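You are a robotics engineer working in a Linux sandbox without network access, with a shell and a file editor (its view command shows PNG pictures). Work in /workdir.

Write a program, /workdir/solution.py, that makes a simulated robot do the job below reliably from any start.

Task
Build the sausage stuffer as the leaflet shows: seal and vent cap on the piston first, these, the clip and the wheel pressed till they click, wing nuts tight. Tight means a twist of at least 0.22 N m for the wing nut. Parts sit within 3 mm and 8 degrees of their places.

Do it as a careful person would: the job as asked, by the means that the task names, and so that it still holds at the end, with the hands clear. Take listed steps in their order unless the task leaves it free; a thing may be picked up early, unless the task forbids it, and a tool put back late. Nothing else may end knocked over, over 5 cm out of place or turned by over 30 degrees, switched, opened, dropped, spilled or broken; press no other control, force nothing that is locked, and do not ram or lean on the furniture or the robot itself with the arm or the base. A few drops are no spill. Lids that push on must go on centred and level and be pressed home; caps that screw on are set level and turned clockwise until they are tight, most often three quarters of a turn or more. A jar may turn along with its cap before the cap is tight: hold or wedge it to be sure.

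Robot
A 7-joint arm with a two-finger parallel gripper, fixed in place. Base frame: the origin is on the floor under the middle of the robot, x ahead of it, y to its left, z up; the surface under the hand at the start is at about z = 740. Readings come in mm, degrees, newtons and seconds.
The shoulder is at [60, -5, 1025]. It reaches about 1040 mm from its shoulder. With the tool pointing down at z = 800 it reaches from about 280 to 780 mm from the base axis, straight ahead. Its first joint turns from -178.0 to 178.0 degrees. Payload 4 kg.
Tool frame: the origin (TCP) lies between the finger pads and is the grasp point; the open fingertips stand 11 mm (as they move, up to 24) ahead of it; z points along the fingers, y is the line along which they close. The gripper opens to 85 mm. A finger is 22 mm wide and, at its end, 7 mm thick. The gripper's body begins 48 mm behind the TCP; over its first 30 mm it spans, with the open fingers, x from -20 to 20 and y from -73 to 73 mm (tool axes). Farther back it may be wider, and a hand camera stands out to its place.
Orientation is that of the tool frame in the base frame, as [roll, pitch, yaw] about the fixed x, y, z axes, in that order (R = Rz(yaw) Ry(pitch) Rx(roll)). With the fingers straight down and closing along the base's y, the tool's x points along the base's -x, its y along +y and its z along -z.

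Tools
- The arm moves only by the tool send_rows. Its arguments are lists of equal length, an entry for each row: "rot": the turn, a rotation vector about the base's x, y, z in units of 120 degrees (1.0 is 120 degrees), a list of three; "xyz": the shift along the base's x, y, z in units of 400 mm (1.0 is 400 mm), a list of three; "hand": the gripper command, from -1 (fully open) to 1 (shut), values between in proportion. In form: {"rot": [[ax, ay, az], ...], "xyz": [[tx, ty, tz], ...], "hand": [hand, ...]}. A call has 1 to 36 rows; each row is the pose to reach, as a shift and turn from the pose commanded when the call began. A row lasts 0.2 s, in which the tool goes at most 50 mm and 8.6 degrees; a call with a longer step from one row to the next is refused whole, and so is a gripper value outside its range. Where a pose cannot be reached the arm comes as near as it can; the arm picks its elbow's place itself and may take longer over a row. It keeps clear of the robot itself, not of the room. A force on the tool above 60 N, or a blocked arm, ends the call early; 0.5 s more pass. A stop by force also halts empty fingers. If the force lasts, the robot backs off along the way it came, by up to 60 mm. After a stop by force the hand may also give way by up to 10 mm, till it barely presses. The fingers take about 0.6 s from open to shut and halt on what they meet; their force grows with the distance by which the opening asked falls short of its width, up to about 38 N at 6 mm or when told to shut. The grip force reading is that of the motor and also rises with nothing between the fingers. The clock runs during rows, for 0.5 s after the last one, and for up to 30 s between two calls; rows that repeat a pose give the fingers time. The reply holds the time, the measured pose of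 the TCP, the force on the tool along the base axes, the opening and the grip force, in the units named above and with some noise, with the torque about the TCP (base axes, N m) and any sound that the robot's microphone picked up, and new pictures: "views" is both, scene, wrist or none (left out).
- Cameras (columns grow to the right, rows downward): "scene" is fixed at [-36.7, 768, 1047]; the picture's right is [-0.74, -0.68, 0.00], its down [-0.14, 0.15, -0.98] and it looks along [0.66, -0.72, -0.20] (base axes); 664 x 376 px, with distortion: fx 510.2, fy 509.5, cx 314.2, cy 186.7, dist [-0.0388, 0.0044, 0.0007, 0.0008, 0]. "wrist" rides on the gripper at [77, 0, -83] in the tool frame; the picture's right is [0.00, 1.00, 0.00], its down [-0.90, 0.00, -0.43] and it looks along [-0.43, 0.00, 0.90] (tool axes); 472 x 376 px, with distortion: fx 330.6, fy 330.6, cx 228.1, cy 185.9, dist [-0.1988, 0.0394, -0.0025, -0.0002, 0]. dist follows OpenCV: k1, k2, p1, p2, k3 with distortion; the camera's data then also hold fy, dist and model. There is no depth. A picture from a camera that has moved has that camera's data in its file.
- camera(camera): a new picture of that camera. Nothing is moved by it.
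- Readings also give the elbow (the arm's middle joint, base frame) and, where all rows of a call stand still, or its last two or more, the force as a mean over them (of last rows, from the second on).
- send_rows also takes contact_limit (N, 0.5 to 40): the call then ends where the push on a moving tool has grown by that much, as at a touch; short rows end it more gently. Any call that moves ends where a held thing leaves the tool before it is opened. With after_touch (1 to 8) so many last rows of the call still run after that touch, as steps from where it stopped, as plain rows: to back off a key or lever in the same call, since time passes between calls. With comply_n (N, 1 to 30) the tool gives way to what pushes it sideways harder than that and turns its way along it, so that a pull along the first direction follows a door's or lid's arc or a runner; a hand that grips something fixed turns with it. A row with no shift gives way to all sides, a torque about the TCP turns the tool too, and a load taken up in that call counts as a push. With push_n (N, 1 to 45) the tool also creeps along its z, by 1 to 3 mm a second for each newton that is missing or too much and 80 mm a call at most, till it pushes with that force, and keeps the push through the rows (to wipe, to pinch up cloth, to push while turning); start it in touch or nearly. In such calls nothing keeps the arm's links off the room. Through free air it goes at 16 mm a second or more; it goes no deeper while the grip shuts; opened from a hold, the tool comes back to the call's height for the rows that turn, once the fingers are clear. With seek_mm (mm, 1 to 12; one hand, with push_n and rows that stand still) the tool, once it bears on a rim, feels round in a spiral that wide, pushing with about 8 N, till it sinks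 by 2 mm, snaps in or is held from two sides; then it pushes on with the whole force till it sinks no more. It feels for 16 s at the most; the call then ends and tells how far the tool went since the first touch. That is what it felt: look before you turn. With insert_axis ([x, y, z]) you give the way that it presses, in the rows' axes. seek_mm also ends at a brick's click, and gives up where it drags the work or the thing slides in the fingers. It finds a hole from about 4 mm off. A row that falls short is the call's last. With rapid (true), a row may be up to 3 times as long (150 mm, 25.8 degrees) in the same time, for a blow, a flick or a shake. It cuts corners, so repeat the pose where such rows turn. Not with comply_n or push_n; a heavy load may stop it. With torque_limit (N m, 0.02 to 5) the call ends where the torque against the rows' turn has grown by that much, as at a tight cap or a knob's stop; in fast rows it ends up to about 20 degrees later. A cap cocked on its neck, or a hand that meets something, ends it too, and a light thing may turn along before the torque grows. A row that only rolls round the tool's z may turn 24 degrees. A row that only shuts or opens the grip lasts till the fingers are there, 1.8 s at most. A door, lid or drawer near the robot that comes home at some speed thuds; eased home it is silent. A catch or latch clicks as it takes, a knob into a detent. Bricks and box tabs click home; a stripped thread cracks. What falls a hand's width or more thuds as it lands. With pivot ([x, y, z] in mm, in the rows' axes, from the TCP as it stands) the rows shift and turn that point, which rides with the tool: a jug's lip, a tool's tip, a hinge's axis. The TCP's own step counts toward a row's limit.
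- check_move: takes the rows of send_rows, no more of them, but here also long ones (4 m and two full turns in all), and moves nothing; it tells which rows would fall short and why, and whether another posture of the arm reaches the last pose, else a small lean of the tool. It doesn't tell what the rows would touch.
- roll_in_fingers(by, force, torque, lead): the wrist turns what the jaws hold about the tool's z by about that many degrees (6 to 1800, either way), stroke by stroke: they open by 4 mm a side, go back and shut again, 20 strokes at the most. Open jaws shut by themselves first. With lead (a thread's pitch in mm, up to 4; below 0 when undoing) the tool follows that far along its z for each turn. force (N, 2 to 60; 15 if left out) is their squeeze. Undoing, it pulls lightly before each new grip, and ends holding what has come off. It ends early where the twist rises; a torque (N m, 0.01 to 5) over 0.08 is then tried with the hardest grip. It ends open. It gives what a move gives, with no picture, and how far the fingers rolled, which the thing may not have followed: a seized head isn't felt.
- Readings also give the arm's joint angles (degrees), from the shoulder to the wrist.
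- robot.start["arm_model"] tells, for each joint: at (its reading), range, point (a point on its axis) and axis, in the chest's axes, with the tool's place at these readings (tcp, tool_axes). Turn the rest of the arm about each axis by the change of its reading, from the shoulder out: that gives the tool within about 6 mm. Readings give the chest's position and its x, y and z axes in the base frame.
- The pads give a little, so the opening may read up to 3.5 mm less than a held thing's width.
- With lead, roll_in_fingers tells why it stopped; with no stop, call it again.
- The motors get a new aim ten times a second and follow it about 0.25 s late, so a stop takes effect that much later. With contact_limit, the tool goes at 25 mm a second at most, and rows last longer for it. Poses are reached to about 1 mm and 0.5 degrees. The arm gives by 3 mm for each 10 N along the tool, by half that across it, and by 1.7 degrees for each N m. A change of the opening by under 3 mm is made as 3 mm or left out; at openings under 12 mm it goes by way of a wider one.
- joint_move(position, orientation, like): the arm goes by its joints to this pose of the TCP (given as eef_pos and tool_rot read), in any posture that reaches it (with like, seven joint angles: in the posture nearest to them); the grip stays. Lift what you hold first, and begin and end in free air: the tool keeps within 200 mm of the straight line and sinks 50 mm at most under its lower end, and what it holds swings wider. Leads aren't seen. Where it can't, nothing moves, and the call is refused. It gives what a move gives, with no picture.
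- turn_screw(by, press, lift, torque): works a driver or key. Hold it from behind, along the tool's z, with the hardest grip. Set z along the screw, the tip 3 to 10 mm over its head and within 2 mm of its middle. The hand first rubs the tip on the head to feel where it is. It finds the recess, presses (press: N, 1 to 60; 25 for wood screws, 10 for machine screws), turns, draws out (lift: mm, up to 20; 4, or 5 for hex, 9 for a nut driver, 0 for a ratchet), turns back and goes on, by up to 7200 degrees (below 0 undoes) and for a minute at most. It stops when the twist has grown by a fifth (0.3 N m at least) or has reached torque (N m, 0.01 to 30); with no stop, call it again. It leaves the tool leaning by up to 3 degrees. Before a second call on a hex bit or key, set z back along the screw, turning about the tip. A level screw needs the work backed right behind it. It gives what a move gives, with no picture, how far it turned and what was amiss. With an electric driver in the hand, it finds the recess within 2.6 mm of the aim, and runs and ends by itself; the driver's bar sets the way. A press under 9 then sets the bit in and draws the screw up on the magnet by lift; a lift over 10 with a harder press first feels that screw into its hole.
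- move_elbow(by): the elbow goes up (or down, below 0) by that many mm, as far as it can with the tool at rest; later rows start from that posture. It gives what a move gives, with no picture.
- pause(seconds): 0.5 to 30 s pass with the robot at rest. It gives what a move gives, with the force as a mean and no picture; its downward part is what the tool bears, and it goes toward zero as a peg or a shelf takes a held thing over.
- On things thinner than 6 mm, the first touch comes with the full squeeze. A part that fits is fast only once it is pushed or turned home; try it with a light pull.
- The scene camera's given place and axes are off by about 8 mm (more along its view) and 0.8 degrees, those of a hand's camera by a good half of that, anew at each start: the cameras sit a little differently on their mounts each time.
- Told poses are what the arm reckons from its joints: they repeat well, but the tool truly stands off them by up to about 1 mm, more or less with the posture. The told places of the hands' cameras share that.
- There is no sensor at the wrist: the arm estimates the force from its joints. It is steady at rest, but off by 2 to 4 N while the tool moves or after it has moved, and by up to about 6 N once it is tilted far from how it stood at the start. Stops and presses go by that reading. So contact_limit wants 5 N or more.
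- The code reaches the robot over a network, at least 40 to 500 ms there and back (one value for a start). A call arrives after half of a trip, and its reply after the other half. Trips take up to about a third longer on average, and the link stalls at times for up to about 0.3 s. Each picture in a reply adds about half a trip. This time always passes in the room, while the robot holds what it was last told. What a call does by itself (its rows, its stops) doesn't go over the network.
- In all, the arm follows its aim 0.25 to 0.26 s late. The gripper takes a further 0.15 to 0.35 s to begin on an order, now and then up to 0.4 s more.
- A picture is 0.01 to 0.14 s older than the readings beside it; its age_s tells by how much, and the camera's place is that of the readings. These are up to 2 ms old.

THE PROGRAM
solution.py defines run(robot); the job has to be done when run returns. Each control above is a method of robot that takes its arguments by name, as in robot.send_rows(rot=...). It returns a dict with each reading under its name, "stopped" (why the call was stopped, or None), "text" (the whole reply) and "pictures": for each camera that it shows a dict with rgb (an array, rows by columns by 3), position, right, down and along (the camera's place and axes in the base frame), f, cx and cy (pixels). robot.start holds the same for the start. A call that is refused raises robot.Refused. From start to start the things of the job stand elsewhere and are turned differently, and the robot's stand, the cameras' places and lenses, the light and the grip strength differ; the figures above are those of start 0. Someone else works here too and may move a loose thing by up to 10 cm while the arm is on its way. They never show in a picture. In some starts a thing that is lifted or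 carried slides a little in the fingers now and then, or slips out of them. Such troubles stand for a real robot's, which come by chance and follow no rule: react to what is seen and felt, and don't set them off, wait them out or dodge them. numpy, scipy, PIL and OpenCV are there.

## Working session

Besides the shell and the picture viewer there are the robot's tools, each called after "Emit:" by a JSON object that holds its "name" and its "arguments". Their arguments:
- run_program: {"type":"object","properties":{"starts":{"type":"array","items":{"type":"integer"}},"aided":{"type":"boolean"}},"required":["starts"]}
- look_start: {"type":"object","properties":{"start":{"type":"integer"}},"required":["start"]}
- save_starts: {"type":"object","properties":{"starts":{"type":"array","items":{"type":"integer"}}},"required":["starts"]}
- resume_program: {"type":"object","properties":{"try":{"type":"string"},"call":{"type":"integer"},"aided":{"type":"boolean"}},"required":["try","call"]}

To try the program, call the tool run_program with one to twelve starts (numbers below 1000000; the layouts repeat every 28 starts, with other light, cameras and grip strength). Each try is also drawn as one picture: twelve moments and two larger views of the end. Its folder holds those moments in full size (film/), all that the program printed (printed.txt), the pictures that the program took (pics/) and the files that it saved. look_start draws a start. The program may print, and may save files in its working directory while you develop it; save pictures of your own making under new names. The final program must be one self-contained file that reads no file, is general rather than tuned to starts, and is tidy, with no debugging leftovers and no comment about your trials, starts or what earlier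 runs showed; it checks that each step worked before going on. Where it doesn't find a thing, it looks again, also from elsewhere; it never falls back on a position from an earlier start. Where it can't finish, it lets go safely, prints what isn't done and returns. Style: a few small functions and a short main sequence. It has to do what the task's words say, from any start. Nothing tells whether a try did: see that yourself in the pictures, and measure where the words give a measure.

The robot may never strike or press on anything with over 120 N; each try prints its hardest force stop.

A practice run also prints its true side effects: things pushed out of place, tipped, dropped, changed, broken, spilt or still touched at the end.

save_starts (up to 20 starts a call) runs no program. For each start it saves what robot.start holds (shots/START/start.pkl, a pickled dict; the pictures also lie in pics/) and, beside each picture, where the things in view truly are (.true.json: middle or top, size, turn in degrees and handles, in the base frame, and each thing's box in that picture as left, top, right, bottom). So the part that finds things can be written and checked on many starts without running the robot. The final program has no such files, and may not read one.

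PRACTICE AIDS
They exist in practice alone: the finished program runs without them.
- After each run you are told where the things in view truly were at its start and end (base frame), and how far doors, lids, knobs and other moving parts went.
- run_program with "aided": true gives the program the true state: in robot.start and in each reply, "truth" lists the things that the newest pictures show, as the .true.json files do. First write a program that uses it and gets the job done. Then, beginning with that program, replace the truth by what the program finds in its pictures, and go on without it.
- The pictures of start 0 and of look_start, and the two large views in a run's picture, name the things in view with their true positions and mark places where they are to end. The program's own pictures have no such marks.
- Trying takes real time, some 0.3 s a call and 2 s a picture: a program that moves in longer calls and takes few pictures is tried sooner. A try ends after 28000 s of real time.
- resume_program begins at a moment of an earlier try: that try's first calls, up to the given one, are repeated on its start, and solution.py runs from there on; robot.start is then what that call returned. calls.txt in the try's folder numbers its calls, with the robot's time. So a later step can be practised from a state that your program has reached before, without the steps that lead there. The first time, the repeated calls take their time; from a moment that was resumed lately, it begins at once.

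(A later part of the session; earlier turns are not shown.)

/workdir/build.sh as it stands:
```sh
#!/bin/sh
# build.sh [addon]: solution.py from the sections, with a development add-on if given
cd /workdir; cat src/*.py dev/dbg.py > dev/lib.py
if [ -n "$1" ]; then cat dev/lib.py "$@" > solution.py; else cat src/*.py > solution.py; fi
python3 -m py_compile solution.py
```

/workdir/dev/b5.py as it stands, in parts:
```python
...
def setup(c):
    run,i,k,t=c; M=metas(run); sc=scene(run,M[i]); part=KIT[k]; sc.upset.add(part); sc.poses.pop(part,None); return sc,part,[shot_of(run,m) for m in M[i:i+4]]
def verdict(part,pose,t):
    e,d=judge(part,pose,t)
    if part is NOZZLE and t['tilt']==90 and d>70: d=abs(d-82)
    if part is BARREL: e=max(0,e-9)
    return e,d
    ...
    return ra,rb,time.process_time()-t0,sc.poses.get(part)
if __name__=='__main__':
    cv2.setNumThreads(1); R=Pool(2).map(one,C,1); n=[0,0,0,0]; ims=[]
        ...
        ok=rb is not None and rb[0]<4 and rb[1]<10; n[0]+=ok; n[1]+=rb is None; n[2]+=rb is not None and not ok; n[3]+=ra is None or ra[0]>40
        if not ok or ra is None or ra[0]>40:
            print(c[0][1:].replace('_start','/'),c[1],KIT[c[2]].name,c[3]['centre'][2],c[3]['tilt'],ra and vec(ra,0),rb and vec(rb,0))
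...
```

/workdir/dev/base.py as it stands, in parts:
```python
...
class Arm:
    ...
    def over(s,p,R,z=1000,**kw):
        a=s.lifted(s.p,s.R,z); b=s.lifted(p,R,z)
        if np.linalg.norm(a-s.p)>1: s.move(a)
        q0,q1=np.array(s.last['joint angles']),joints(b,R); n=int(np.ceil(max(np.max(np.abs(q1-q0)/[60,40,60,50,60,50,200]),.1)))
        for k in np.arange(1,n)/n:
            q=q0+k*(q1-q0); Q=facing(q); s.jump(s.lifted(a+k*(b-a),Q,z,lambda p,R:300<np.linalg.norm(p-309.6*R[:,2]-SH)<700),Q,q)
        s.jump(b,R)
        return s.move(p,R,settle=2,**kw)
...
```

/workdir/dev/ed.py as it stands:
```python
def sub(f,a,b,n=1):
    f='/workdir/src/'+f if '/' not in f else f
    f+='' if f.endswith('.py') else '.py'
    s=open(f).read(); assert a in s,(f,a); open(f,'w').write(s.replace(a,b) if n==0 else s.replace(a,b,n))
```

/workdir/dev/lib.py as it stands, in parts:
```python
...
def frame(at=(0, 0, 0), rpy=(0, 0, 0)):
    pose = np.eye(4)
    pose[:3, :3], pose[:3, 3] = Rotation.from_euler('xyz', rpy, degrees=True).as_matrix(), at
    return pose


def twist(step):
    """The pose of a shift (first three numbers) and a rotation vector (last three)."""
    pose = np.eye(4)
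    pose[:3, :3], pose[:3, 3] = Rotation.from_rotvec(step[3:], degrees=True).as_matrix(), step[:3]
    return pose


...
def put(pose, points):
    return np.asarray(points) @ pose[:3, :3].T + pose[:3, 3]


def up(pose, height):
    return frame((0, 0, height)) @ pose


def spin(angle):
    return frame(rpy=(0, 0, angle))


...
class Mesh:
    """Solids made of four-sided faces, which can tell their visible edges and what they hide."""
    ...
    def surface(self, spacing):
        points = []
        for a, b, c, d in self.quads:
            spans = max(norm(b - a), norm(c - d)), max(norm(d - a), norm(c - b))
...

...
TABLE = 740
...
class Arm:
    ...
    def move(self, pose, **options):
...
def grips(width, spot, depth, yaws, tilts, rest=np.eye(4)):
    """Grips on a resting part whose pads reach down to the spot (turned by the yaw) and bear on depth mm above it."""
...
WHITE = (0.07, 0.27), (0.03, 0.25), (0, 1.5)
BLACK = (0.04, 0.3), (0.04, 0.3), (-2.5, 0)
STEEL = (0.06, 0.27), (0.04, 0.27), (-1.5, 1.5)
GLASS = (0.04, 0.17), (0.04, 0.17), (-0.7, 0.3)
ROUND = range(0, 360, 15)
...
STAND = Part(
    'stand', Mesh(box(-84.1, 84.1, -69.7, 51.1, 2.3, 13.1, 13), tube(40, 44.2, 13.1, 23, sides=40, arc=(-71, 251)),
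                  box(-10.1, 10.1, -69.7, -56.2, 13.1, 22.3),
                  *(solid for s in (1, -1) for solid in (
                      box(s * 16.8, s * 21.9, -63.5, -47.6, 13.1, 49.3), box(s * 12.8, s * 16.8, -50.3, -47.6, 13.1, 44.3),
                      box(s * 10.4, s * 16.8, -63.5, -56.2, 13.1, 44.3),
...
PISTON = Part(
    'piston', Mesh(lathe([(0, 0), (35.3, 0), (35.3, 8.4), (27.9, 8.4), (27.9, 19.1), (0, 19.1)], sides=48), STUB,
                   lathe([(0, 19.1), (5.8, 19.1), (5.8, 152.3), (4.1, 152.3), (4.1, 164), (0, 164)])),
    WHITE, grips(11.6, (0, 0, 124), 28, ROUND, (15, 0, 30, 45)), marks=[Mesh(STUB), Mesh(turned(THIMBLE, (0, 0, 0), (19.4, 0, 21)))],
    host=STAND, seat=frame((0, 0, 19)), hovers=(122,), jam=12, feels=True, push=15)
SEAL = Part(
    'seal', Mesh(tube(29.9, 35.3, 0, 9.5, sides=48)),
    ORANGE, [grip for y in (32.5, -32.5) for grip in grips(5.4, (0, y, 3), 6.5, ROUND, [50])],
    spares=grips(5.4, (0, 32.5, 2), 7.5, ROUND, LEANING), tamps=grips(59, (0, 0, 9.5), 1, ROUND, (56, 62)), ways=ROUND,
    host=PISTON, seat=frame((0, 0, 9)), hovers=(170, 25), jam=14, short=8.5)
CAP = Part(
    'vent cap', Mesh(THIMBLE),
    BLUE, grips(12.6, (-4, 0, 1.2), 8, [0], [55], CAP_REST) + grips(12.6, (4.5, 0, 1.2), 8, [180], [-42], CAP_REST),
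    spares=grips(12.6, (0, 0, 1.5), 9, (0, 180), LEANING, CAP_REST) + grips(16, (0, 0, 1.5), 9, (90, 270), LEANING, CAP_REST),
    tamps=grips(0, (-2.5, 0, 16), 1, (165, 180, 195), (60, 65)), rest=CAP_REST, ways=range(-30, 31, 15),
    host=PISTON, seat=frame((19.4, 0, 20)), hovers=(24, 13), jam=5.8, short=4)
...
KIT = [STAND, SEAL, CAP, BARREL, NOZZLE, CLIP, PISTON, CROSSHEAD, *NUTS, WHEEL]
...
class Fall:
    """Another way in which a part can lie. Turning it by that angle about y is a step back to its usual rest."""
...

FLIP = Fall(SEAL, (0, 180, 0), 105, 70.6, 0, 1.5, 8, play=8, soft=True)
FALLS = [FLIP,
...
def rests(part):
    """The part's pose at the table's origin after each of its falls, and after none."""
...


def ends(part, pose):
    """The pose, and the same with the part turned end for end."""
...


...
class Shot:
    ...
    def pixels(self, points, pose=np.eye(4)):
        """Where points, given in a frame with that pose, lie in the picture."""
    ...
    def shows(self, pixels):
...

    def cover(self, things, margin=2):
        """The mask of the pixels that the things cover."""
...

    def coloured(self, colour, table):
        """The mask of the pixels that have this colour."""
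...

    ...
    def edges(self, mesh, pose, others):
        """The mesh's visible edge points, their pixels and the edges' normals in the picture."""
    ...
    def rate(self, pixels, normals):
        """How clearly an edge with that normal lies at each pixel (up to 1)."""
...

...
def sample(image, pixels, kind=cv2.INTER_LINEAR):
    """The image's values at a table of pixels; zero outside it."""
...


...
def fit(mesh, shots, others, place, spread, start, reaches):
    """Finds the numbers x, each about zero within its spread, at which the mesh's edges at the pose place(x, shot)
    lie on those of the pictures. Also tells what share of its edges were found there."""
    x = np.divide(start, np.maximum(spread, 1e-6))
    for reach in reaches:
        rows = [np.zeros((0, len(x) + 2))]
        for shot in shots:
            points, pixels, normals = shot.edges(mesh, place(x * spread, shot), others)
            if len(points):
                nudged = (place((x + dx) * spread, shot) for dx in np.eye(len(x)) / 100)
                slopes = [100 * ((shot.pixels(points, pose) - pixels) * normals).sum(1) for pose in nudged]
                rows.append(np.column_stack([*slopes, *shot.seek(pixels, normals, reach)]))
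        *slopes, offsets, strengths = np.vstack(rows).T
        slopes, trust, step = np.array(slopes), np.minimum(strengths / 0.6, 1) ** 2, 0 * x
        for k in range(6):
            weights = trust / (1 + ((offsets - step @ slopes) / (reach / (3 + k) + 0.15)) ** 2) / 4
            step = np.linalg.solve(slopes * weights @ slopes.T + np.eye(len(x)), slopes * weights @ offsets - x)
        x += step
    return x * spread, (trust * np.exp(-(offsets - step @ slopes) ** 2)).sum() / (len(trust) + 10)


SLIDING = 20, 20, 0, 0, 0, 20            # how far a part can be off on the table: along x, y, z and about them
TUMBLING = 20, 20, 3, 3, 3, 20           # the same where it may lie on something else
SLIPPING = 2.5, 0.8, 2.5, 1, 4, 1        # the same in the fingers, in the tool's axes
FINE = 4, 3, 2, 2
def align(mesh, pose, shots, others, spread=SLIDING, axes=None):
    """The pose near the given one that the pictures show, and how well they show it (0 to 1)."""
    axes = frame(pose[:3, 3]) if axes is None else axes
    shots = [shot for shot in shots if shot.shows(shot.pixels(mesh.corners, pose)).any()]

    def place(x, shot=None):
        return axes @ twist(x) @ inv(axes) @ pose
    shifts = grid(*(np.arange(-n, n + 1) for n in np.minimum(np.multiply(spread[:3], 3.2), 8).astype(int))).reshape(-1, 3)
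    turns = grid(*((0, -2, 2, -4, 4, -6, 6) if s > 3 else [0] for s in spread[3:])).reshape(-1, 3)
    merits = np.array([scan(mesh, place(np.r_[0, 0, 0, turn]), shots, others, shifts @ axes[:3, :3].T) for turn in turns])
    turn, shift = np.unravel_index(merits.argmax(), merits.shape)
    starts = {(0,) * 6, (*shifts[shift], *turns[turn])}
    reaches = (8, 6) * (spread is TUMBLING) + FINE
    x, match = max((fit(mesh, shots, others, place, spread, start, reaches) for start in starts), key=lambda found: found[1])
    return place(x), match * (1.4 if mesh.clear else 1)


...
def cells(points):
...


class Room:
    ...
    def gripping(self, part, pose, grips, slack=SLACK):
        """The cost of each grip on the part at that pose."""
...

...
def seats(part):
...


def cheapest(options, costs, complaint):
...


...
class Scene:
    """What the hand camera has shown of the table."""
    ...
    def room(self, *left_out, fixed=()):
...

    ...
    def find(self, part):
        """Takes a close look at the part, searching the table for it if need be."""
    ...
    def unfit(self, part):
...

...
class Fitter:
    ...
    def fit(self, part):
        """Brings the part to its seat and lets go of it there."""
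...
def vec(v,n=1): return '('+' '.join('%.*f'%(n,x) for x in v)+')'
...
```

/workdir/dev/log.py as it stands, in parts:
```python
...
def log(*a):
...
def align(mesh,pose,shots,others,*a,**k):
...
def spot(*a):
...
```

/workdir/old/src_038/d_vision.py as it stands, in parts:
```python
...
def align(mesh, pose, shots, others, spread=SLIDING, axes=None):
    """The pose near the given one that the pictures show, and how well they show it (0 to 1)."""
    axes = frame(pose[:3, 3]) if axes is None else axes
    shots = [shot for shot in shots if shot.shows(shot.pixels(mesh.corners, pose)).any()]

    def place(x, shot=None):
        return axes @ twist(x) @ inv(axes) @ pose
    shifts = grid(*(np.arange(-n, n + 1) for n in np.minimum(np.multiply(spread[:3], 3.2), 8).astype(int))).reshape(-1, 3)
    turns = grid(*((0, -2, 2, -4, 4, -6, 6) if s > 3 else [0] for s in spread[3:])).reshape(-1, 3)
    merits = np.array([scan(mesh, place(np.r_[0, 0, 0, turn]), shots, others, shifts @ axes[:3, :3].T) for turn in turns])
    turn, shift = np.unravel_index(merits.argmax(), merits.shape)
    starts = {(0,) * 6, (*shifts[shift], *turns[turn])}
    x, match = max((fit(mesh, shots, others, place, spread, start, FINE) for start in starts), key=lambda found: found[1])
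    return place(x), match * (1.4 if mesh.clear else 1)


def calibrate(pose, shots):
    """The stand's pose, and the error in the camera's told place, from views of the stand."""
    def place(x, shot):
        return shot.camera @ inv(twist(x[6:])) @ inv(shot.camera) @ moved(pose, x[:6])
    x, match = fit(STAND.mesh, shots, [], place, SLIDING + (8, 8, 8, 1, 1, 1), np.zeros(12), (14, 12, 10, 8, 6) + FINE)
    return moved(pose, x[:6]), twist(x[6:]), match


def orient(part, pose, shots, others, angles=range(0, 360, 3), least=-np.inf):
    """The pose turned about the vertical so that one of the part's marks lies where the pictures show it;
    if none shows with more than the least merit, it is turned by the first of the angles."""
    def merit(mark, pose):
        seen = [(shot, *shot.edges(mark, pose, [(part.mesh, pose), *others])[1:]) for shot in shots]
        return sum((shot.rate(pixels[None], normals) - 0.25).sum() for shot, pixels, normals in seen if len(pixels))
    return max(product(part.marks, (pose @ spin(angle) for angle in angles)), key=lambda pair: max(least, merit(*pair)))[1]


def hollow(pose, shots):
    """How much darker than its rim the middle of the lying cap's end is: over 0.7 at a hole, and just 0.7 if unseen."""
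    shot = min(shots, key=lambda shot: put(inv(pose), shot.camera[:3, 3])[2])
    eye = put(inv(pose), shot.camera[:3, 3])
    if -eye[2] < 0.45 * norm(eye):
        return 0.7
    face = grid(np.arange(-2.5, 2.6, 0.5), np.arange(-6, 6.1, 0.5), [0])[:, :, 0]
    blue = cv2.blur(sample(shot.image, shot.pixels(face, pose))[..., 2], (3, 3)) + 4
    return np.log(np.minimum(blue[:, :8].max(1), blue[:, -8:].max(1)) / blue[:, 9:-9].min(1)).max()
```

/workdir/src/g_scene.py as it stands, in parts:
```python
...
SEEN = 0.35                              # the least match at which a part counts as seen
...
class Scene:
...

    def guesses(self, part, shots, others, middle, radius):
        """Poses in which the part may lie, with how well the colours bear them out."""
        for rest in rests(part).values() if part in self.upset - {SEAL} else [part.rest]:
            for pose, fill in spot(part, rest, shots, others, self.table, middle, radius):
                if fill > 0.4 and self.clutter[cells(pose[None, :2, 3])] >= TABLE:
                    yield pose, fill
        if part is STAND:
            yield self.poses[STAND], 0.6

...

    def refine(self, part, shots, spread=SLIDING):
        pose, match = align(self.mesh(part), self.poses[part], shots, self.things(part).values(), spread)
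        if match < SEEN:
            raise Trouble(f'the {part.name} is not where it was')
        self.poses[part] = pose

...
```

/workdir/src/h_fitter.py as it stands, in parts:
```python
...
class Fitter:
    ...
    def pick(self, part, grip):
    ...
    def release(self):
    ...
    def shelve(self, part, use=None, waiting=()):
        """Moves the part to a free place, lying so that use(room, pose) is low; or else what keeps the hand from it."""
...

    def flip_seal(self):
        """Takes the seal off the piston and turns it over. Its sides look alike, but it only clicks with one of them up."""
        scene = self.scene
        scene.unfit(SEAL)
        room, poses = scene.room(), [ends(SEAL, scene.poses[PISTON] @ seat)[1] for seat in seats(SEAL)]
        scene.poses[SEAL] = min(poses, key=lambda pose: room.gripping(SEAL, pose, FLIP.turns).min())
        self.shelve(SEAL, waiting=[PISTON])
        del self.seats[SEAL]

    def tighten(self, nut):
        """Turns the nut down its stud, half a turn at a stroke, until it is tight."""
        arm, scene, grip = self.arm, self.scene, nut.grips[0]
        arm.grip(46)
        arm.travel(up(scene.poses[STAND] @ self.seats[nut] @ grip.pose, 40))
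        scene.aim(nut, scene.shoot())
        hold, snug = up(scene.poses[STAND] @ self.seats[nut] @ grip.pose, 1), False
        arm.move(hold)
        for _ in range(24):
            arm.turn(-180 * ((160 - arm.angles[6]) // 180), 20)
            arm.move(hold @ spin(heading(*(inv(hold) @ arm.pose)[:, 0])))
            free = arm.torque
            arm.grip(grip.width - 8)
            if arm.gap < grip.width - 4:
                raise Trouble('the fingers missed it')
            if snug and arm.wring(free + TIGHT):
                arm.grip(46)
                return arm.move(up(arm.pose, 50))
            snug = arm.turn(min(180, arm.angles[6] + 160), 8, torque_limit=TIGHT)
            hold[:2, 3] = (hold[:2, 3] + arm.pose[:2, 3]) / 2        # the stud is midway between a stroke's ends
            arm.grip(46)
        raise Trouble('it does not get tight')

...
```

View /workdir/tmp/a.png

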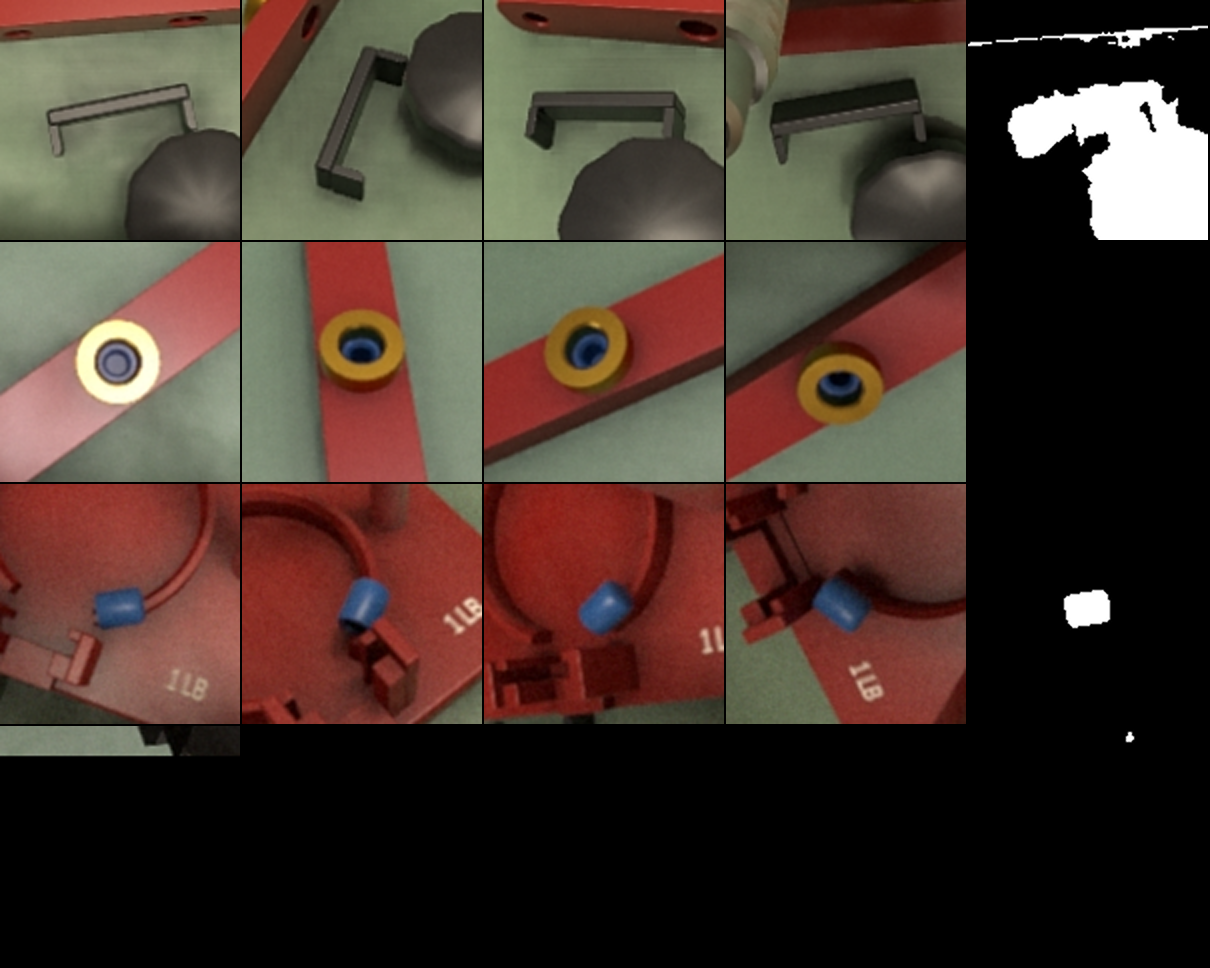

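```bash
cd /workdir; mkdir -p old/src_052; cp src/* old/src_052/; cat > /tmp/e.py <<'EOF'
from ed import sub
sub('d_vision', """    return x * spread, (trust * np.exp(-(offsets - step @ slopes) ** 2)).sum() / (len(trust) + 10)
""", """    return x * spread, (trust * np.exp(-(offsets - step @ slopes) ** 2)).sum() / (len(trust) + 10) * (1.4 if mesh.clear else 1)
""")
sub('d_vision', """TUMBLING = 20, 20, 3, 3, 3, 20           # the same where it may lie on something else
""", "")
sub('d_vision', """    reaches = (8, 6) * (spread is TUMBLING) + FINE
    x, match = max((fit(mesh, shots, others, place, spread, start, reaches) for start in starts), key=lambda found: found[1])
    return place(x), match * (1.4 if mesh.clear else 1)
""", """    x, match = max((fit(mesh, shots, others, place, spread, start, FINE) for start in starts), key=lambda found: found[1])
    return place(x), match


def tumble(mesh, pose, masks, others):
    \"\"\"Like align, for a thing that may lie askew on another. Masks tell where each picture has its colour.
    Poses are drawn at random, lifted toward the camera and tilted, and then ever closer about the best ones.\"\"\"
    body = np.random.permutation(mesh.surface(2))[:100]
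    pivot = put(pose, body).mean(0)
    shots = [shot for shot in masks if shot.shows(shot.pixels(mesh.corners, pose)).any()] or list(masks)
    ray = np.r_[shots[0].camera[:3, 3] - pivot, 0, 0, 0]
    steps = np.random.normal(0, (4, 4, 2, 15, 15, 15), (400, 6)) + np.random.uniform(0, 40, (400, 1)) * ray / ray[2]

    def place(x, shot=None):
        return frame(pivot) @ twist(best.mean(0) + x) @ frame(-pivot) @ pose

    def scattered(points):
        return (put(pose, points) - pivot) @ Rotation.from_rotvec(-steps[:, 3:], degrees=True).as_matrix() + pivot + steps[:, None, :3]
    for k in range(12):
        merit = np.minimum(scattered(body)[..., 2].min(1) + 2 - TABLE, 0) / 5 - norm(steps[:, 3:], axis=1) / 400
        for shot in shots:
            merit += sample(masks[shot], shot.pixels(scattered(body))).mean(1)
            if k > 1 and len((edges := shot.edges(mesh, place(0), others))[0]):
                merit += shot.rate(shot.pixels(scattered(edges[0][::2])), edges[2][::2]).sum(1) / (len(edges[0]) / 2 + 5)
        best = steps[merit.argsort()[-40:]]
        steps = np.random.multivariate_normal(best.mean(0), 1.7 * np.cov(best.T), len(steps))
    x, match = fit(mesh, shots, others, place, (5, 5, 5, 8, 8, 8), np.zeros(6), (6,) + FINE)
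    return place(x), match
""")
s=open('/workdir/src/g_scene.py').read()
a=s.index("    def guesses("); b=s.index("    def refine(")
s=s[:a]+'''    def rivals(self, part):
        """The things in whose outline the part's colour tells nothing; a fallen part may lie on any other."""
        things = self.things(part)
        if part in self.upset and part.colour is not STAND.colour:
            things[STAND] = Mesh(*self.mesh(STAND).solids[1:]), self.poses[STAND]
        return [] if part in self.upset & {SEAL, CAP} else list(things.values())

    def guesses(self, part, shots, middle, radius):
        """Poses in which the part may lie, with how well the colours bear them out."""
        for rest in rests(part).values() if part in self.upset - {SEAL} else [part.rest]:
            for pose, fill in spot(part, rest, shots, self.rivals(part), self.table, middle, radius):
                if fill > (0.25 if part in self.upset else 0.4) and self.clutter[cells(pose[None, :2, 3])] >= TABLE:
                    yield pose, fill
        if part is STAND:
            yield self.poses[STAND], 0.6

    def locate(self, part, shots, middle, radius, sides=()):
        """Searches pictures from above for the part, around the middle; tells whether it is there."""
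        mesh, others, upset, found = self.mesh(part), self.things(part).values(), part in self.upset - {STAND}, []
        masks = {shot: np.where(shot.cover([shot.fingers, *self.rivals(part)]), 0.5, shot.coloured(part.colour, self.table))
                 for shot in (*shots, *sides) if upset}
        for start, fill in self.guesses(part, shots, middle, radius):
            pose, match = align(mesh, start, [*shots, *sides], others)
            if upset:
                askew, rival = tumble(mesh, start, masks, others)
                if norm(put(askew, mesh.bounds.mean(0)) - put(pose, mesh.bounds.mean(0))) < 3 and askew[:, 2] @ pose[:, 2] > 0.99:
                    match = max(match, rival)
                elif rival - 0.1 > match:
                    pose, match = up(askew, 1.5), rival - 0.1
            if match > SEEN and fill + match > (0.8 if upset else 0.9):
                found.append((match + fill / (5 if upset else 1), pose))
        if found:
            self.poses[part] = max(found, key=lambda entry: entry[0])[1]
        return bool(found)

'''+s[b:]
open('/workdir/src/g_scene.py','w').write(s)
EOF
cd dev; cp /tmp/e.py e_.py; python3 e_.py; cd ..; grep -n "TUMBLING\|guesses" src/* dev/log.py dev/dbg.py; ./build.sh dev/log.py dev/drop3.py; cd dev; export OMP_NUM_THREADS=1 OPENBLAS_NUM_THREADS=1; time python3 b5.py - odd
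```

```text
src/g_scene.py:100:    def guesses(self, part, shots, middle, radius):
src/g_scene.py:114:        for start, fill in self.guesses(part, shots, middle, radius):
dev/log.py:76:_guesses=Scene.guesses
dev/log.py:77:def guesses(*a):
dev/log.py:78:    for pose,fill in _guesses(*a):
dev/log.py:81:Scene.guesses=guesses
51/21 33 clip 755.0 14 (110 13) (13 153)
51/21 41 wheel 770.0 37 None None
51/4 47 vent cap 773.0 89 (25 89) (25 89)
40/0 172 crosshead 759.0 7 (9 173) (8 173)
right/none/wrong/first-missed [np.int64(18), 1, 3, np.int64(2)] cpu 7.5 max 28.0
real	1m34.435s
user	2m45.946s
sys	0m1.327s
```

```bash
cd /workdir/dev; export OMP_NUM_THREADS=1 OPENBLAS_NUM_THREADS=1; cat > t_.py <<'EOF'
import sys; sys.argv=['b5.py','-','odd']
exec(open('b5.py').read().split("if __name__")[0])
_t=lib.tumble; _g=Scene.guesses
def tumble(*a):
    p,m=_t(*a); print('fill %.2f start'%F[0],vec(verdict(part,a[1],t),0),'->',vec(verdict(part,p,t),0),'%.2f'%m); return p,m
F=[0]
def guesses(*a):
    for p,f in _g(*a): F[0]=f; yield p,f
lib.tumble=tumble; Scene.guesses=guesses
for c in C:
    if (c[0][1:].replace('_start','/'),c[1]) not in [('51/21',33),('51/4',47),('40/0',172)]: continue
    sc,part,S=setup(c); t=c[3]; mid=np.array(t['centre'])+(30,-20,0); print(c[:3]); np.random.seed(0)
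    sc.locate(part,S[:1],mid,130,S[1:])
EOF
python3 t_.py
```

```text
('051_start21', 33, 5)
fill 0.52 start (16 14) -> (13 54) 0.27
fill 0.52 start (16 14) -> (12 37) 0.33
fill 0.46 start (128 14) -> (115 59) 0.20
fill 0.27 start (36 14) -> (4 15) 0.37
fill 0.52 start (7 76) -> (11 153) 0.45
fill 0.45 start (24 76) -> (19 60) 0.22
fill 0.39 start (31 76) -> (15 91) 0.30
fill 0.52 start (16 166) -> (17 122) 0.24
fill 0.52 start (16 166) -> (14 79) 0.30
fill 0.46 start (128 166) -> (121 105) 0.18
fill 0.27 start (36 166) -> (20 149) 0.26
('051_start4', 47, 2)
fill 0.50 start (27 1) -> (1 0) 0.73
fill 0.57 start (25 89) -> (3 74) 0.40
fill 0.57 start (25 89) -> (4 76) 0.41
fill 0.57 start (25 89) -> (2 65) 0.45
fill 0.57 start (25 89) -> (2 66) 0.45
fill 0.57 start (25 89) -> (3 69) 0.45
fill 0.57 start (25 89) -> (3 67) 0.42
fill 0.57 start (25 89) -> (3 67) 0.43
fill 0.57 start (25 89) -> (3 72) 0.41
fill 0.57 start (25 89) -> (2 66) 0.43
fill 0.57 start (25 89) -> (3 73) 0.41
fill 0.57 start (25 89) -> (3 74) 0.39
fill 0.57 start (25 89) -> (2 65) 0.44
('040_start0', 172, 7)
fill 0.54 start (12 7) -> (1 0) 0.80
fill 0.54 start (12 7) -> (1 0) 0.80
fill 0.46 start (35 7) -> (25 1) 0.35
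fill 0.45 start (18 7) -> (26 1) 0.37
fill 0.45 start (29 83) -> (34 167) 0.53
fill 0.41 start (7 83) -> (13 167) 0.65
fill 0.34 start (22 83) -> (20 167) 0.61
fill 0.54 start (12 173) -> (22 167) 0.58
fill 0.54 start (12 173) -> (25 167) 0.56
fill 0.46 start (35 173) -> (19 167) 0.60
fill 0.45 start (18 173) -> (8 167) 0.77
```

```bash
cd /workdir; cat > dev/e_.py <<'EOF'
from ed import sub
sub('g_scene', '''        """The things in whose outline the part's colour tells nothing; a fallen part may lie on any other."""
        things = self.things(part)
        if part in self.upset and part.colour is not STAND.colour:
            things[STAND] = Mesh(*self.mesh(STAND).solids[1:]), self.poses[STAND]
        return [] if part in self.upset & {SEAL, CAP} else list(things.values())
''', '''        """The things within whose outlines the part is not sought. If it has fallen, only those of a like colour."""
        if part not in self.upset:
            return list(self.things(part).values())
        like = GREYS if part.colour in GREYS else [part.colour]
        above_plate = Mesh(*self.mesh(STAND).solids[1:]), self.poses[STAND]
        return [thing for other, thing in self.things(part).items() if other.colour in like] + [above_plate] * (like is GREYS)
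''')
sub('c_parts', '''GLASS = (0.04, 0.17), (0.04, 0.17), (-0.7, 0.3)
''', '''GLASS = (0.04, 0.17), (0.04, 0.17), (-0.7, 0.3)
GREYS = WHITE, BLACK, STEEL, GLASS
''')
sub('g_scene', '''                if norm(put(askew, mesh.bounds.mean(0)) - put(pose, mesh.bounds.mean(0))) < 3 and askew[:, 2] @ pose[:, 2] > 0.99:
''', '''                if norm(put(askew, axis) - put(pose, axis), axis=1).max() < 3.5:
''')
sub('g_scene', '''        for start, fill in self.guesses(part, shots, middle, radius):
''', '''        axis = mesh.bounds.mean(0) + np.outer((-0.5, 0.5), (0, 0, np.ptp(mesh.bounds, axis=0).max()))
        for start, fill in self.guesses(part, shots, middle, radius):
''')
EOF
cd dev; python3 e_.py; cd ..; ./build.sh dev/log.py dev/drop3.py; cd dev; export OMP_NUM_THREADS=1 OPENBLAS_NUM_THREADS=1; sed -i 's/if not ok or ra is None or ra\[0\]>40:/flat=pose is not None and abs(put(pose,KIT[c[2]].mesh.corners)[:,2].min()-TABLE-put(min(rests(KIT[c[2]]).values(),key=lambda r:norm(r[2,:3]-pose[2,:3])),KIT[c[2]].mesh.corners)[:,2].min())<.01\n        if ok and not flat and not isodd(c): print("notflat",c[:2],KIT[c[2]].name,vec(rb,1))\n        if not ok or ra is None or ra[0]>40:/' b5.py; time python3 b5.py - all
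```

```text
51/0 38 crosshead 754.0 90 (1 0) (7 0)
notflat ('051_start0', 45) clip (2.1 7.9)
51/0 45 clip 748.0 90 (43 0) (2 8)
notflat ('051_start18', 33) wheel (2.4 0.0)
51/21 26 vent cap 748.0 180 None None
51/21 33 clip 755.0 14 (110 13) (13 153)
51/4 47 vent cap 773.0 89 (25 89) (25 89)
42/12 33 wing nut 750.0 0 None None
right/none/wrong/first-missed [np.int64(82), 2, 3, np.int64(4)] cpu 11.5 max 60.8
real	8m33.299s
user	16m34.413s
sys	0m12.866s
```

View /workdir/tmp/a.png

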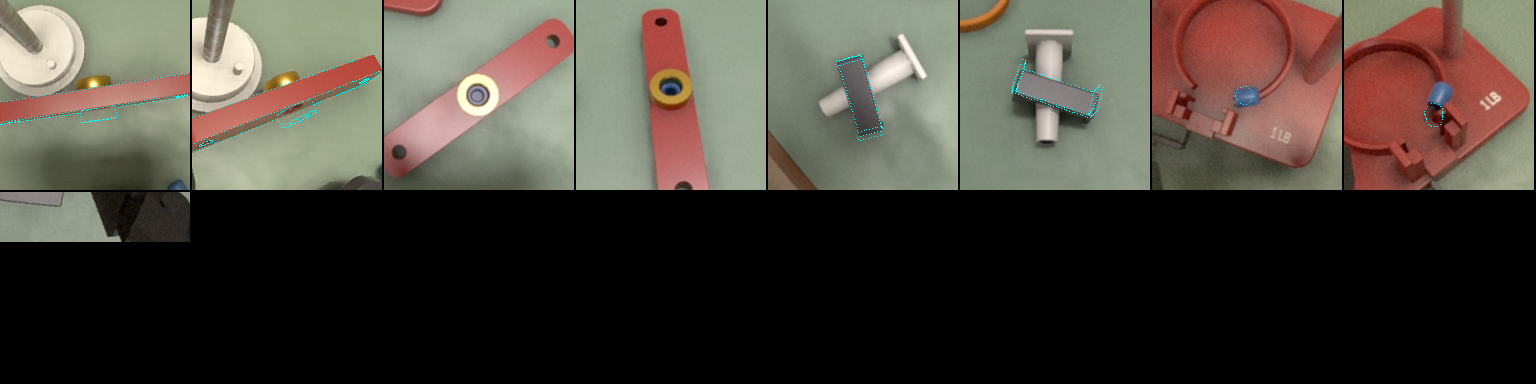

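```bash
cd /workdir; cat dev/x3.py; cat res.sh; ls runs | tail -30; ls runs/049_start25 | head -50; grep -n "" runs/049_start25/calls.txt | sed -n 150,190p | cut -c1-150; grep -n "state\|=====\|tamp" runs/049_start25/log.txt | tail -20
```

```text
# ======== turn the seal over on the table, then fit it
def run(robot):
    f=Fitter(Counted(robot)); sc,arm=f.scene,f.arm; sc.begin(0)
    try:
        sc.find(SEAL); room=sc.room(SEAL)
        sc.poses[SEAL]=min((ends(SEAL,sc.poses[SEAL]@spin(a))[1] for a in ROUND),key=lambda p:room.gripping(SEAL,p,FLIP.turns).min())
        f.shelve(SEAL); sc.upset.add(SEAL)
        print(persist(f,'seal',partial(f.mount,SEAL)),CTX['n'])
    except Enough: print('cut')
LIMIT=420
#!/bin/sh
# res.sh state.pkl limit: a build that resumes from a saved state
cd /workdir; python3 -c "
import zlib,base64,sys
print('STATE=%r; LIMIT=$2'%base64.b64encode(zlib.compress(open('$1','rb').read())))" > tmp/state.py
./build.sh dev/log.py tmp/state.py $3
044_start7
045_start1
045_start10
045_start13
045_start15
045_start19
045_start2
045_start22
045_start25
045_start26
045_start4
045_start5
045_start8
046_start25
046_start3
047_start25
047_start3
048_start25
048_start3
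049_start25
049_start3
050_start25
051_start0
051_start11
051_start14
051_start18
051_start21
051_start4
051_start6
051_start9
calls.txt
film
film.png
log.txt
meta.pkl
pics
printed.txt
solution.py
state_0073.pkl
v0052_seal.jpg
v0057_seal.jpg
v0079_piston.jpg
v0091_piston.jpg
v0097_seal.jpg
v0113_seal.jpg
v0121_seal.jpg
v0138_piston.jpg
v0138_seal.jpg
v0140_piston.jpg
v0140_seal.jpg
v0151_seal.jpg
v0156_piston.jpg
v0175_seal.jpg
v0190_piston.jpg
v0202_piston.jpg
v0203_seal.jpg
v0212_piston.jpg
v0230_seal.jpg
v0240_piston.jpg
v0252_piston.jpg
v0253_seal.jpg
v0260_seal.jpg
v0264_seal.jpg
v0268_piston.jpg
v0280_piston.jpg
v0322_piston.jpg
v0334_piston.jpg
v0340_piston.jpg
v0352_piston.jpg
v0387_piston.jpg
v0399_piston.jpg
v0405_piston.jpg
v0417_piston.jpg
150:150 280.0 s send_rows
151:151 280.1 s camera
152:152 282.0 s send_rows
153:153 283.8 s send_rows
154:154 285.5 s joint_move
155:155 287.2 s send_rows
156:156 287.3 s camera
157:157 288.5 s send_rows
158:158 289.5 s send_rows
159:159 291.6 s send_rows
160:160 292.9 s send_rows
161:161 294.1 s send_rows
162:162 295.4 s send_rows
163:163 296.6 s send_rows
164:164 298.3 s send_rows
165:165 299.6 s send_rows
166:166 300.5 s send_rows
167:167 301.6 s send_rows
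168:168 303.3 s send_rows
169:169 305.0 s send_rows
170:170 307.3 s joint_move
171:171 310.9 s joint_move
172:172 313.1 s joint_move
173:173 315.4 s joint_move
174:174 317.0 s send_rows
175:175 317.2 s camera
176:176 319.7 s send_rows
177:177 321.0 s send_rows
178:178 322.1 s send_rows
179:179 323.1 s send_rows
180:180 324.2 s send_rows
181:181 325.2 s send_rows
182:182 326.2 s send_rows
183:183 327.3 s send_rows
184:184 329.1 s send_rows
185:185 331.1 s send_rows
186:186 333.1 s send_rows
187:187 335.4 s joint_move
188:188 337.9 s joint_move
189:189 339.4 s send_rows
190:190 339.5 s camera
34:  73    142 ===== seal cpu 27
69: 151    280  tamp seal
102: 203    361  tamp seal
```

```bash
cd /workdir; cat dev/log.py
```

```text
# ======== logging add-on
LOG=open('log.txt','w'); CTX=dict(depth=0,arm=None,fitter=None,n=0,truth=None,meta=[],loud=False,locating=0)
def log(*a):
    print('%4d %6.0f'%(CTX['n'],CTX['arm'].reply['t'] if CTX['arm'] else 0),' '*CTX['depth']+' '.join(map(str,a)),file=LOG,flush=True)
def brief(a):
    if isinstance(a,Part): return a.name+(str(NUTS.index(a)) if a in NUTS else '')
    if isinstance(a,np.ndarray) and a.shape==(4,4): return fmt(a)
    if isinstance(a,Grip): return 'grip(%.0f)'%a.width
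    if isinstance(a,(int,float,bool,np.floating,np.bool_)): return '%.4g'%a
    if isinstance(a,np.ndarray) and a.size<7: return vec(a)
    return ''
def trace(cls,name,loud=False,result=False):
    f=getattr(cls,name)
    def g(self,*a,**k):
        if cls is Fitter: CTX['fitter']=self
        log(name,*map(brief,a)); CTX['depth']+=1; was=CTX['loud']; CTX['loud']=loud or was; t=time.process_time()
        try:
            r=f(self,*a,**k)
            if result: log('->',brief(r))
            return r
        except Trouble as e:
            if not getattr(e,'told',0): log('TROUBLE',e,'gap',CTX['arm'].gap); e.told=1
            raise
        finally: CTX['depth']-=1; CTX['loud']=was
    setattr(cls,name,g)
for n in 'right take pick set_down recover shelve clear draw_stand fetch insert fit tamp tighten mount release flip_seal'.split(): trace(Fitter,n)
for n in 'begin sweep find upend'.split(): trace(Scene,n)
trace(Scene,'confirm',result=True)
trace(Arm,'bear',True); trace(Arm,'lower',True); trace(Arm,'turn',True); trace(Arm,'wring',True); trace(Arm,'feel',True)
_note=Arm.note
def note(self,o):
    CTX['arm']=self
    try: return _note(self,o)
    finally:
        if CTX['loud'] or o['stopped'] or o.get('heard'): log('.',fmt(self.pose),'F',vec(self.force),'Tz %.2f'%o['ft_torque'][2],'gap',o['finger_gap'],o.get('heard',''),(o['stopped'] or '')[:50],o['text'].split('first touch')[-1][:30].replace('\n',' ') if CTX.get('text') else '')
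Arm.note=note
class Enough(Exception): pass
class Counted:
    def __init__(self,robot): self.r=robot; self.start=robot.start; self.Refused=robot.Refused
    def __getattr__(self,name):
        def f(**k):
            CTX['n']+=1
            if CTX['n']>LIMIT: raise Enough
            try: o=getattr(self.r,name)(**k)
            except self.Refused as e: log('REFUSED',name,e,k if name=='joint_move' else '',vec(CTX['arm'].angles)); raise
            if name=='camera': CTX['truth']=o.get('truth')
            return o
        return f
def versus(part,pose):
    if not part: return ''
    c=[t for t in CTX['truth'] or [] if t['name']==TRUE_NAME[part.name]]
    if not c: return ''
    b=part.mesh.bounds.mean(0); m=put(pose,b); t=min(c,key=lambda t:norm(m-t['centre']))
    return 'est-true %s yaw %.0f/%.0f tilt %s'%(vec(m-t['centre']),heading(*pose[:,0]),t['yaw'],t['tilt'])
def owner(mesh):
    sc=CTX['fitter'].scene if CTX['fitter'] else None
    return next((p for p in KIT if p.mesh.solids[0] is mesh.solids[0]),None)
_align=align
def align(mesh,pose,shots,others,*a,**k):
    new,m=_align(mesh,pose,shots,others,*a,**k); p=owner(mesh); CTX['last']=new
    if not CTX['locating']:
        log('align',brief(p),'d',vec(change(pose,new)),'m %.2f'%m,fmt(new),versus(p,new))
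        snap(shots,mesh,new,others,p)
    else: CTX['cands'].append('%.2f+%.2f'%(CTX['fill'],m))
    return new,m
def snap(shots,mesh,new,others,p):
    sc=CTX['fitter'].scene
    if len(shots)<5: cv2.imwrite('v%04d_%s.jpg'%(CTX['n'],brief(p).replace(' ','')),np.hstack([overlay(s,[(mesh,new)],others) for s in shots]),[cv2.IMWRITE_JPEG_QUALITY,88])
_spot=spot
def spot(*a):
    for pose,fill in _spot(*a):
        if fill<=.4 and CTX['locating']: CTX['cands'].append('%.2f'%fill)
        yield pose,fill
_guesses=Scene.guesses
def guesses(*a):
    for pose,fill in _guesses(*a):
        CTX['fill']=fill
        yield pose,fill
Scene.guesses=guesses
_locate=Scene.locate
def locate(self,part,shots,*a):
    sides=a[2] if len(a)>2 else []
    CTX['locating']=1; CTX['cands']=[]; old=self.poses.get(part)
    r=_locate(self,part,shots,*a); CTX['locating']=0
    log('locate',brief(part),' '.join(CTX['cands']),*([fmt(self.poses[part]),versus(part,self.poses[part]) if len(shots)==1 else ''] if r else ['NOT FOUND']))
    if r: snap([*shots,*sides],self.mesh(part),self.poses[part],self.things(part).values(),part)
    return r
Scene.locate=locate
_sight=Fitter.sight
def sight(self):
    old=self.held; s=_sight(self); p,u,_=s.edges(self.scene.mesh(self.part),s.tool@old,[])
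    log('SIGHT',brief(self.part),'px %.1f'%norm(s.pixels(p,CTX['last'])-u,axis=1).mean(),'old',versus(self.part,s.tool@old),'fit',versus(self.part,s.tool@self.held)); return s
Fitter.sight=sight
_insert=Fitter.insert
def insert(self,part,seat):
    r=_insert(self,part,seat); log('IN',brief(part),vec(change(self.scene.poses[part.host]@seat@inv(self.held),self.arm.pose))); return r
Fitter.insert=insert
_feel=Arm.feel
def feel(self):
    CTX['text']=1
    try: return _feel(self)
    finally: CTX['text']=0
Arm.feel=feel
_take=Fitter.take
def take(self,part,grip):
    r=_take(self,part,grip); log('TOOK gap',self.arm.gap,'of',grip.width,fmt(self.arm.pose),vec(change(inv(grip.pose),r))); return r
Fitter.take=take
_hollow=hollow
def hollow(pose,shots):
    r=_hollow(pose,shots); log('hollow %.2f'%r,fmt(pose)); return r
_cal=calibrate
def calibrate(pose,shots):
    r=_cal(pose,shots); log('calibrate',fmt(r[0]),vec(change(np.eye(4),r[1])),'m %.2f'%r[2]); return r
_shoot=Scene.shoot
def shoot(self):
    s=_shoot(self); f=CTX['fitter']
    CTX['meta'].append(dict(n=CTX['n'],pic={k:v for k,v in s.picture.items() if k!='rgb'},tool=s.tool,gap=self.arm.gap,mount=self.mount,table=self.table,truth=CTX['truth'],
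        poses={KIT.index(p):T for p,T in self.poses.items()},upset=[KIT.index(p) for p in self.upset],fitted=[KIT.index(p) for p in self.fitted],held=f.held,part=KIT.index(f.part) if f.part else None))
    pickle.dump(CTX['meta'],open('meta.pkl','wb'))
    return s
Scene.shoot=shoot
_init=Fitter.__init__
def init(self,robot):
    CTX['fitter']=self; _init(self,robot)
    if STATE:
        sc=self.scene; S=pickle.loads(zlib.decompress(base64.b64decode(STATE))); CTX['n']=CTX['from']=S['n']
        sc.mount,sc.table,sc.clutter=S['mount'],S['table'],np.float32(S['clutter']).repeat(2,0).repeat(2,1); sc.poses={KIT[k]:T for k,T in S['poses'].items()}
        sc.fitted=tuple(KIT[k] for k in S['fitted']); self.seats={KIT[k]:T for k,T in S['seats'].items()}; self.arm.opening=S['opening']; CTX['skip']=S['step']
Fitter.__init__=init
_persist=persist
def persist(fitter,name,step):
    sc=fitter.scene; CTX['step']=CTX.get('step',-1)+1
    if CTX['step']<CTX.get('skip',0): return True
    pickle.dump(dict(step=CTX['step'],n=CTX['n'],mount=sc.mount,table=sc.table,clutter=np.uint16(sc.clutter[::2,::2]),poses={KIT.index(p):T for p,T in sc.poses.items()},fitted=[KIT.index(p) for p in sc.fitted],
        seats={KIT.index(p):T for p,T in fitter.seats.items()},opening=fitter.arm.opening),open('state_%04d.pkl'%CTX['n'],'wb'))
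    log('=====',name,'cpu %.0f'%time.process_time())
    return _persist(fitter,name,step)
import zlib,base64,warnings; warnings.filterwarnings('ignore',message='Gimbal')
LIMIT=2500; STATE=None; _run=run
def run(robot):
    try: _run(Counted(robot))
    except Enough: print('cut at the call limit')
    log('end cpu %.0f'%time.process_time())
```

```bash
cd /workdir; cat > dev/e_.py <<'EOF'
from ed import sub
s=open('/workdir/src/h_fitter.py').read()
a=s.index("    def flip_seal("); b=s.index("    def tighten(")
s=s[:a]+'''    def unseat_seal(self):
        """Draws the loose seal half off the piston, where the fingers can get at its wall."""
        arm, scene, piston = self.arm, self.scene, self.scene.poses[PISTON]
        scene.unfit(SEAL)
        del self.seats[SEAL]
        scene.poses[SEAL] = piston @ SEAL.seat
        costs = scene.room(SEAL, fixed=KIT).gripping(SEAL, up(scene.poses[SEAL], 4), AROUND_SEAL)
        self.pick(SEAL, cheapest(AROUND_SEAL, costs, 'there is no room to take it off'))
        for place in (0, 0, 32), (22, 0, 32), (22, 0, 21):
            arm.move(piston @ frame(place) @ inv(self.held), pace=5)
        self.release()

    def flip_seal(self):
        """Turns the seal over. Its sides look alike, but it only clicks with one of them up."""
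        scene = self.scene

        def effort(room, pose):
            return room.gripping(SEAL, pose, FLIP.turns).min()
        self.unseat_seal()
        scene.find(SEAL)
        self.shelve(SEAL, lambda room, pose: effort(room, ends(SEAL, pose)[1]), [PISTON])
        scene.find(SEAL)
        flipped = [ends(SEAL, scene.poses[SEAL] @ spin(way))[1] for way in ROUND]
        scene.poses[SEAL] = min(flipped, key=partial(effort, scene.room(SEAL)))
        self.shelve(SEAL)

'''+s[b:]
open('/workdir/src/h_fitter.py','w').write(s)
sub('c_parts', '''FLIP = Fall(''', '''AROUND_SEAL = grips(70.6, (0, 0, 1.5), 8, (180, 165, 195), [60])
FLIP = Fall(''')
EOF
cd dev; python3 e_.py; cd ..; sed -i "s/release flip_seal'/release flip_seal unseat_seal'/" dev/log.py; python3 - <<'EOF'
s=open('/workdir/dev/log.py').read()
s=s.replace("def snap(shots","""_tumble=tumble
def tumble(*a):
    r=_tumble(*a); CTX['cands'][-1]+='/%.2f'%r[1]; return r
def snap(shots""")
open('/workdir/dev/log.py','w').write(s)
EOF
./build.sh dev/log.py dev/x3.py
```

```text
(no output)
```

Emit:
{"name": "run_program", "arguments": {"starts": [25,3], "aided": true}}

```text
start 25: the program ran to its end; ended at 798 s after 420 calls; force stops 0; side effects: none; picture: runs/052_start25/film.png
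truly, at the start (base frame, mm): stuffer stand middle [712.0, 229.0, 824.0], turned -89.0 degrees; stuffer barrel middle [778.0, 442.0, 797.0], turned -58.0 degrees; stuffing nozzle middle [569.0, 324.0, 751.0], turned -97.0 degrees; stuffer piston middle [518.0, 187.0, 822.0], turned -28.0 degrees; stuffer crosshead middle [579.0, 55.0, 751.0], turned 46.0 degrees; nozzle clip middle [496.0, 491.0, 748.0], turned 93.0 degrees; piston seal middle [620.0, 460.0, 745.0], turned 74.0 degrees; vent cap middle [499.0, 362.0, 746.0], turned 167.0 degrees; wing nut middle [671.0, 377.0, 750.0], turned -116.0 degrees; wing nut middle [459.0, 33.0, 750.0], turned 51.0 degrees; hand wheel middle [772.0, -58.0, 752.0], turned 46.0 degrees
truly, at the end (base frame, mm): stuffer stand middle [712.0, 229.0, 824.0], turned -89.0 degrees; stuffer barrel middle [778.0, 442.0, 797.0], turned -58.0 degrees; stuffing nozzle middle [569.0, 324.0, 751.0], turned -97.0 degrees; stuffer piston middle [598.0, -68.0, 822.0], turned -30.0 degrees; stuffer crosshead middle [579.0, 55.0, 751.0], turned 46.0 degrees; nozzle clip middle [496.0, 491.0, 748.0], turned 93.0 degrees; piston seal middle [597.0, -69.0, 754.0], turned -87.0 degrees; vent cap middle [499.0, 362.0, 746.0], turned 167.0 degrees; wing nut middle [671.0, 377.0, 750.0], turned -116.0 degrees; wing nut middle [459.0, 33.0, 750.0], turned 51.0 degrees; hand wheel middle [772.0, -58.0, 752.0], turned 46.0 degrees; yellow sprouting tier middle [572.0, -205.0, 761.0], turned 61.0 degrees; orange sprouting tier middle [747.0, -229.0, 761.0], turned 11.0 degrees; siphon cap middle [594.0, -343.0, 751.0], turned -89.0 degrees; wooden lid knob middle [524.0, -359.0, 754.0], turned -89.0 degrees
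Trying to seal: there is no room to take it off.
cut

start 3: the program ran to its end; ended at 402 s after 215 calls; force stops 0; side effects: none; picture: runs/052_start3/film.png
truly, at the start (base frame, mm): stuffer stand middle [606.0, 264.0, 824.0], turned -89.0 degrees; stuffer barrel middle [588.0, 437.0, 797.0], turned -29.0 degrees; stuffing nozzle middle [459.0, 368.0, 751.0], turned -95.0 degrees; stuffer piston middle [658.0, 76.0, 822.0], turned -151.0 degrees; stuffer crosshead middle [503.0, 89.0, 751.0], turned 54.0 degrees; nozzle clip middle [673.0, 508.0, 748.0], turned -167.0 degrees; piston seal middle [411.0, 469.0, 745.0], turned -8.0 degrees; vent cap middle [386.0, -56.0, 746.0], turned 164.0 degrees; wing nut middle [378.0, 223.0, 750.0], turned -104.0 degrees; wing nut middle [412.0, 167.0, 750.0], turned 107.0 degrees; hand wheel middle [531.0, -10.0, 752.0], turned 39.0 degrees; yellow sprouting tier middle [466.0, -169.0, 761.0], turned 61.0 degrees; orange sprouting tier middle [641.0, -193.0, 761.0], turned 11.0 degrees; siphon cap middle [488.0, -307.0, 751.0], turned -89.0 degrees
truly, at the end (base frame, mm): stuffer stand middle [606.0, 264.0, 824.0], turned -89.0 degrees; stuffer barrel middle [588.0, 437.0, 797.0], turned -29.0 degrees; stuffing nozzle middle [459.0, 368.0, 751.0], turned -95.0 degrees; stuffer piston middle [654.0, 75.0, 822.0], turned -147.0 degrees; stuffer crosshead middle [503.0, 89.0, 751.0], turned 54.0 degrees; nozzle clip middle [673.0, 508.0, 748.0], turned -167.0 degrees; piston seal middle [654.0, 75.0, 754.0], turned -95.0 degrees; vent cap middle [386.0, -56.0, 746.0], turned 164.0 degrees; wing nut middle [378.0, 223.0, 750.0], turned -104.0 degrees; wing nut middle [412.0, 167.0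, 750.0], turned 107.0 degrees; hand wheel middle [531.0, -10.0, 752.0], turned 39.0 degrees; leaflet middle [853.0, 268.0, 873.0], turned -89.0 degrees; orange sprouting tier middle [641.0, -193.0, 761.0], turned 11.0 degrees; yellow sprouting tier middle [466.0, -169.0, 761.0], turned 61.0 degrees
True 215
```

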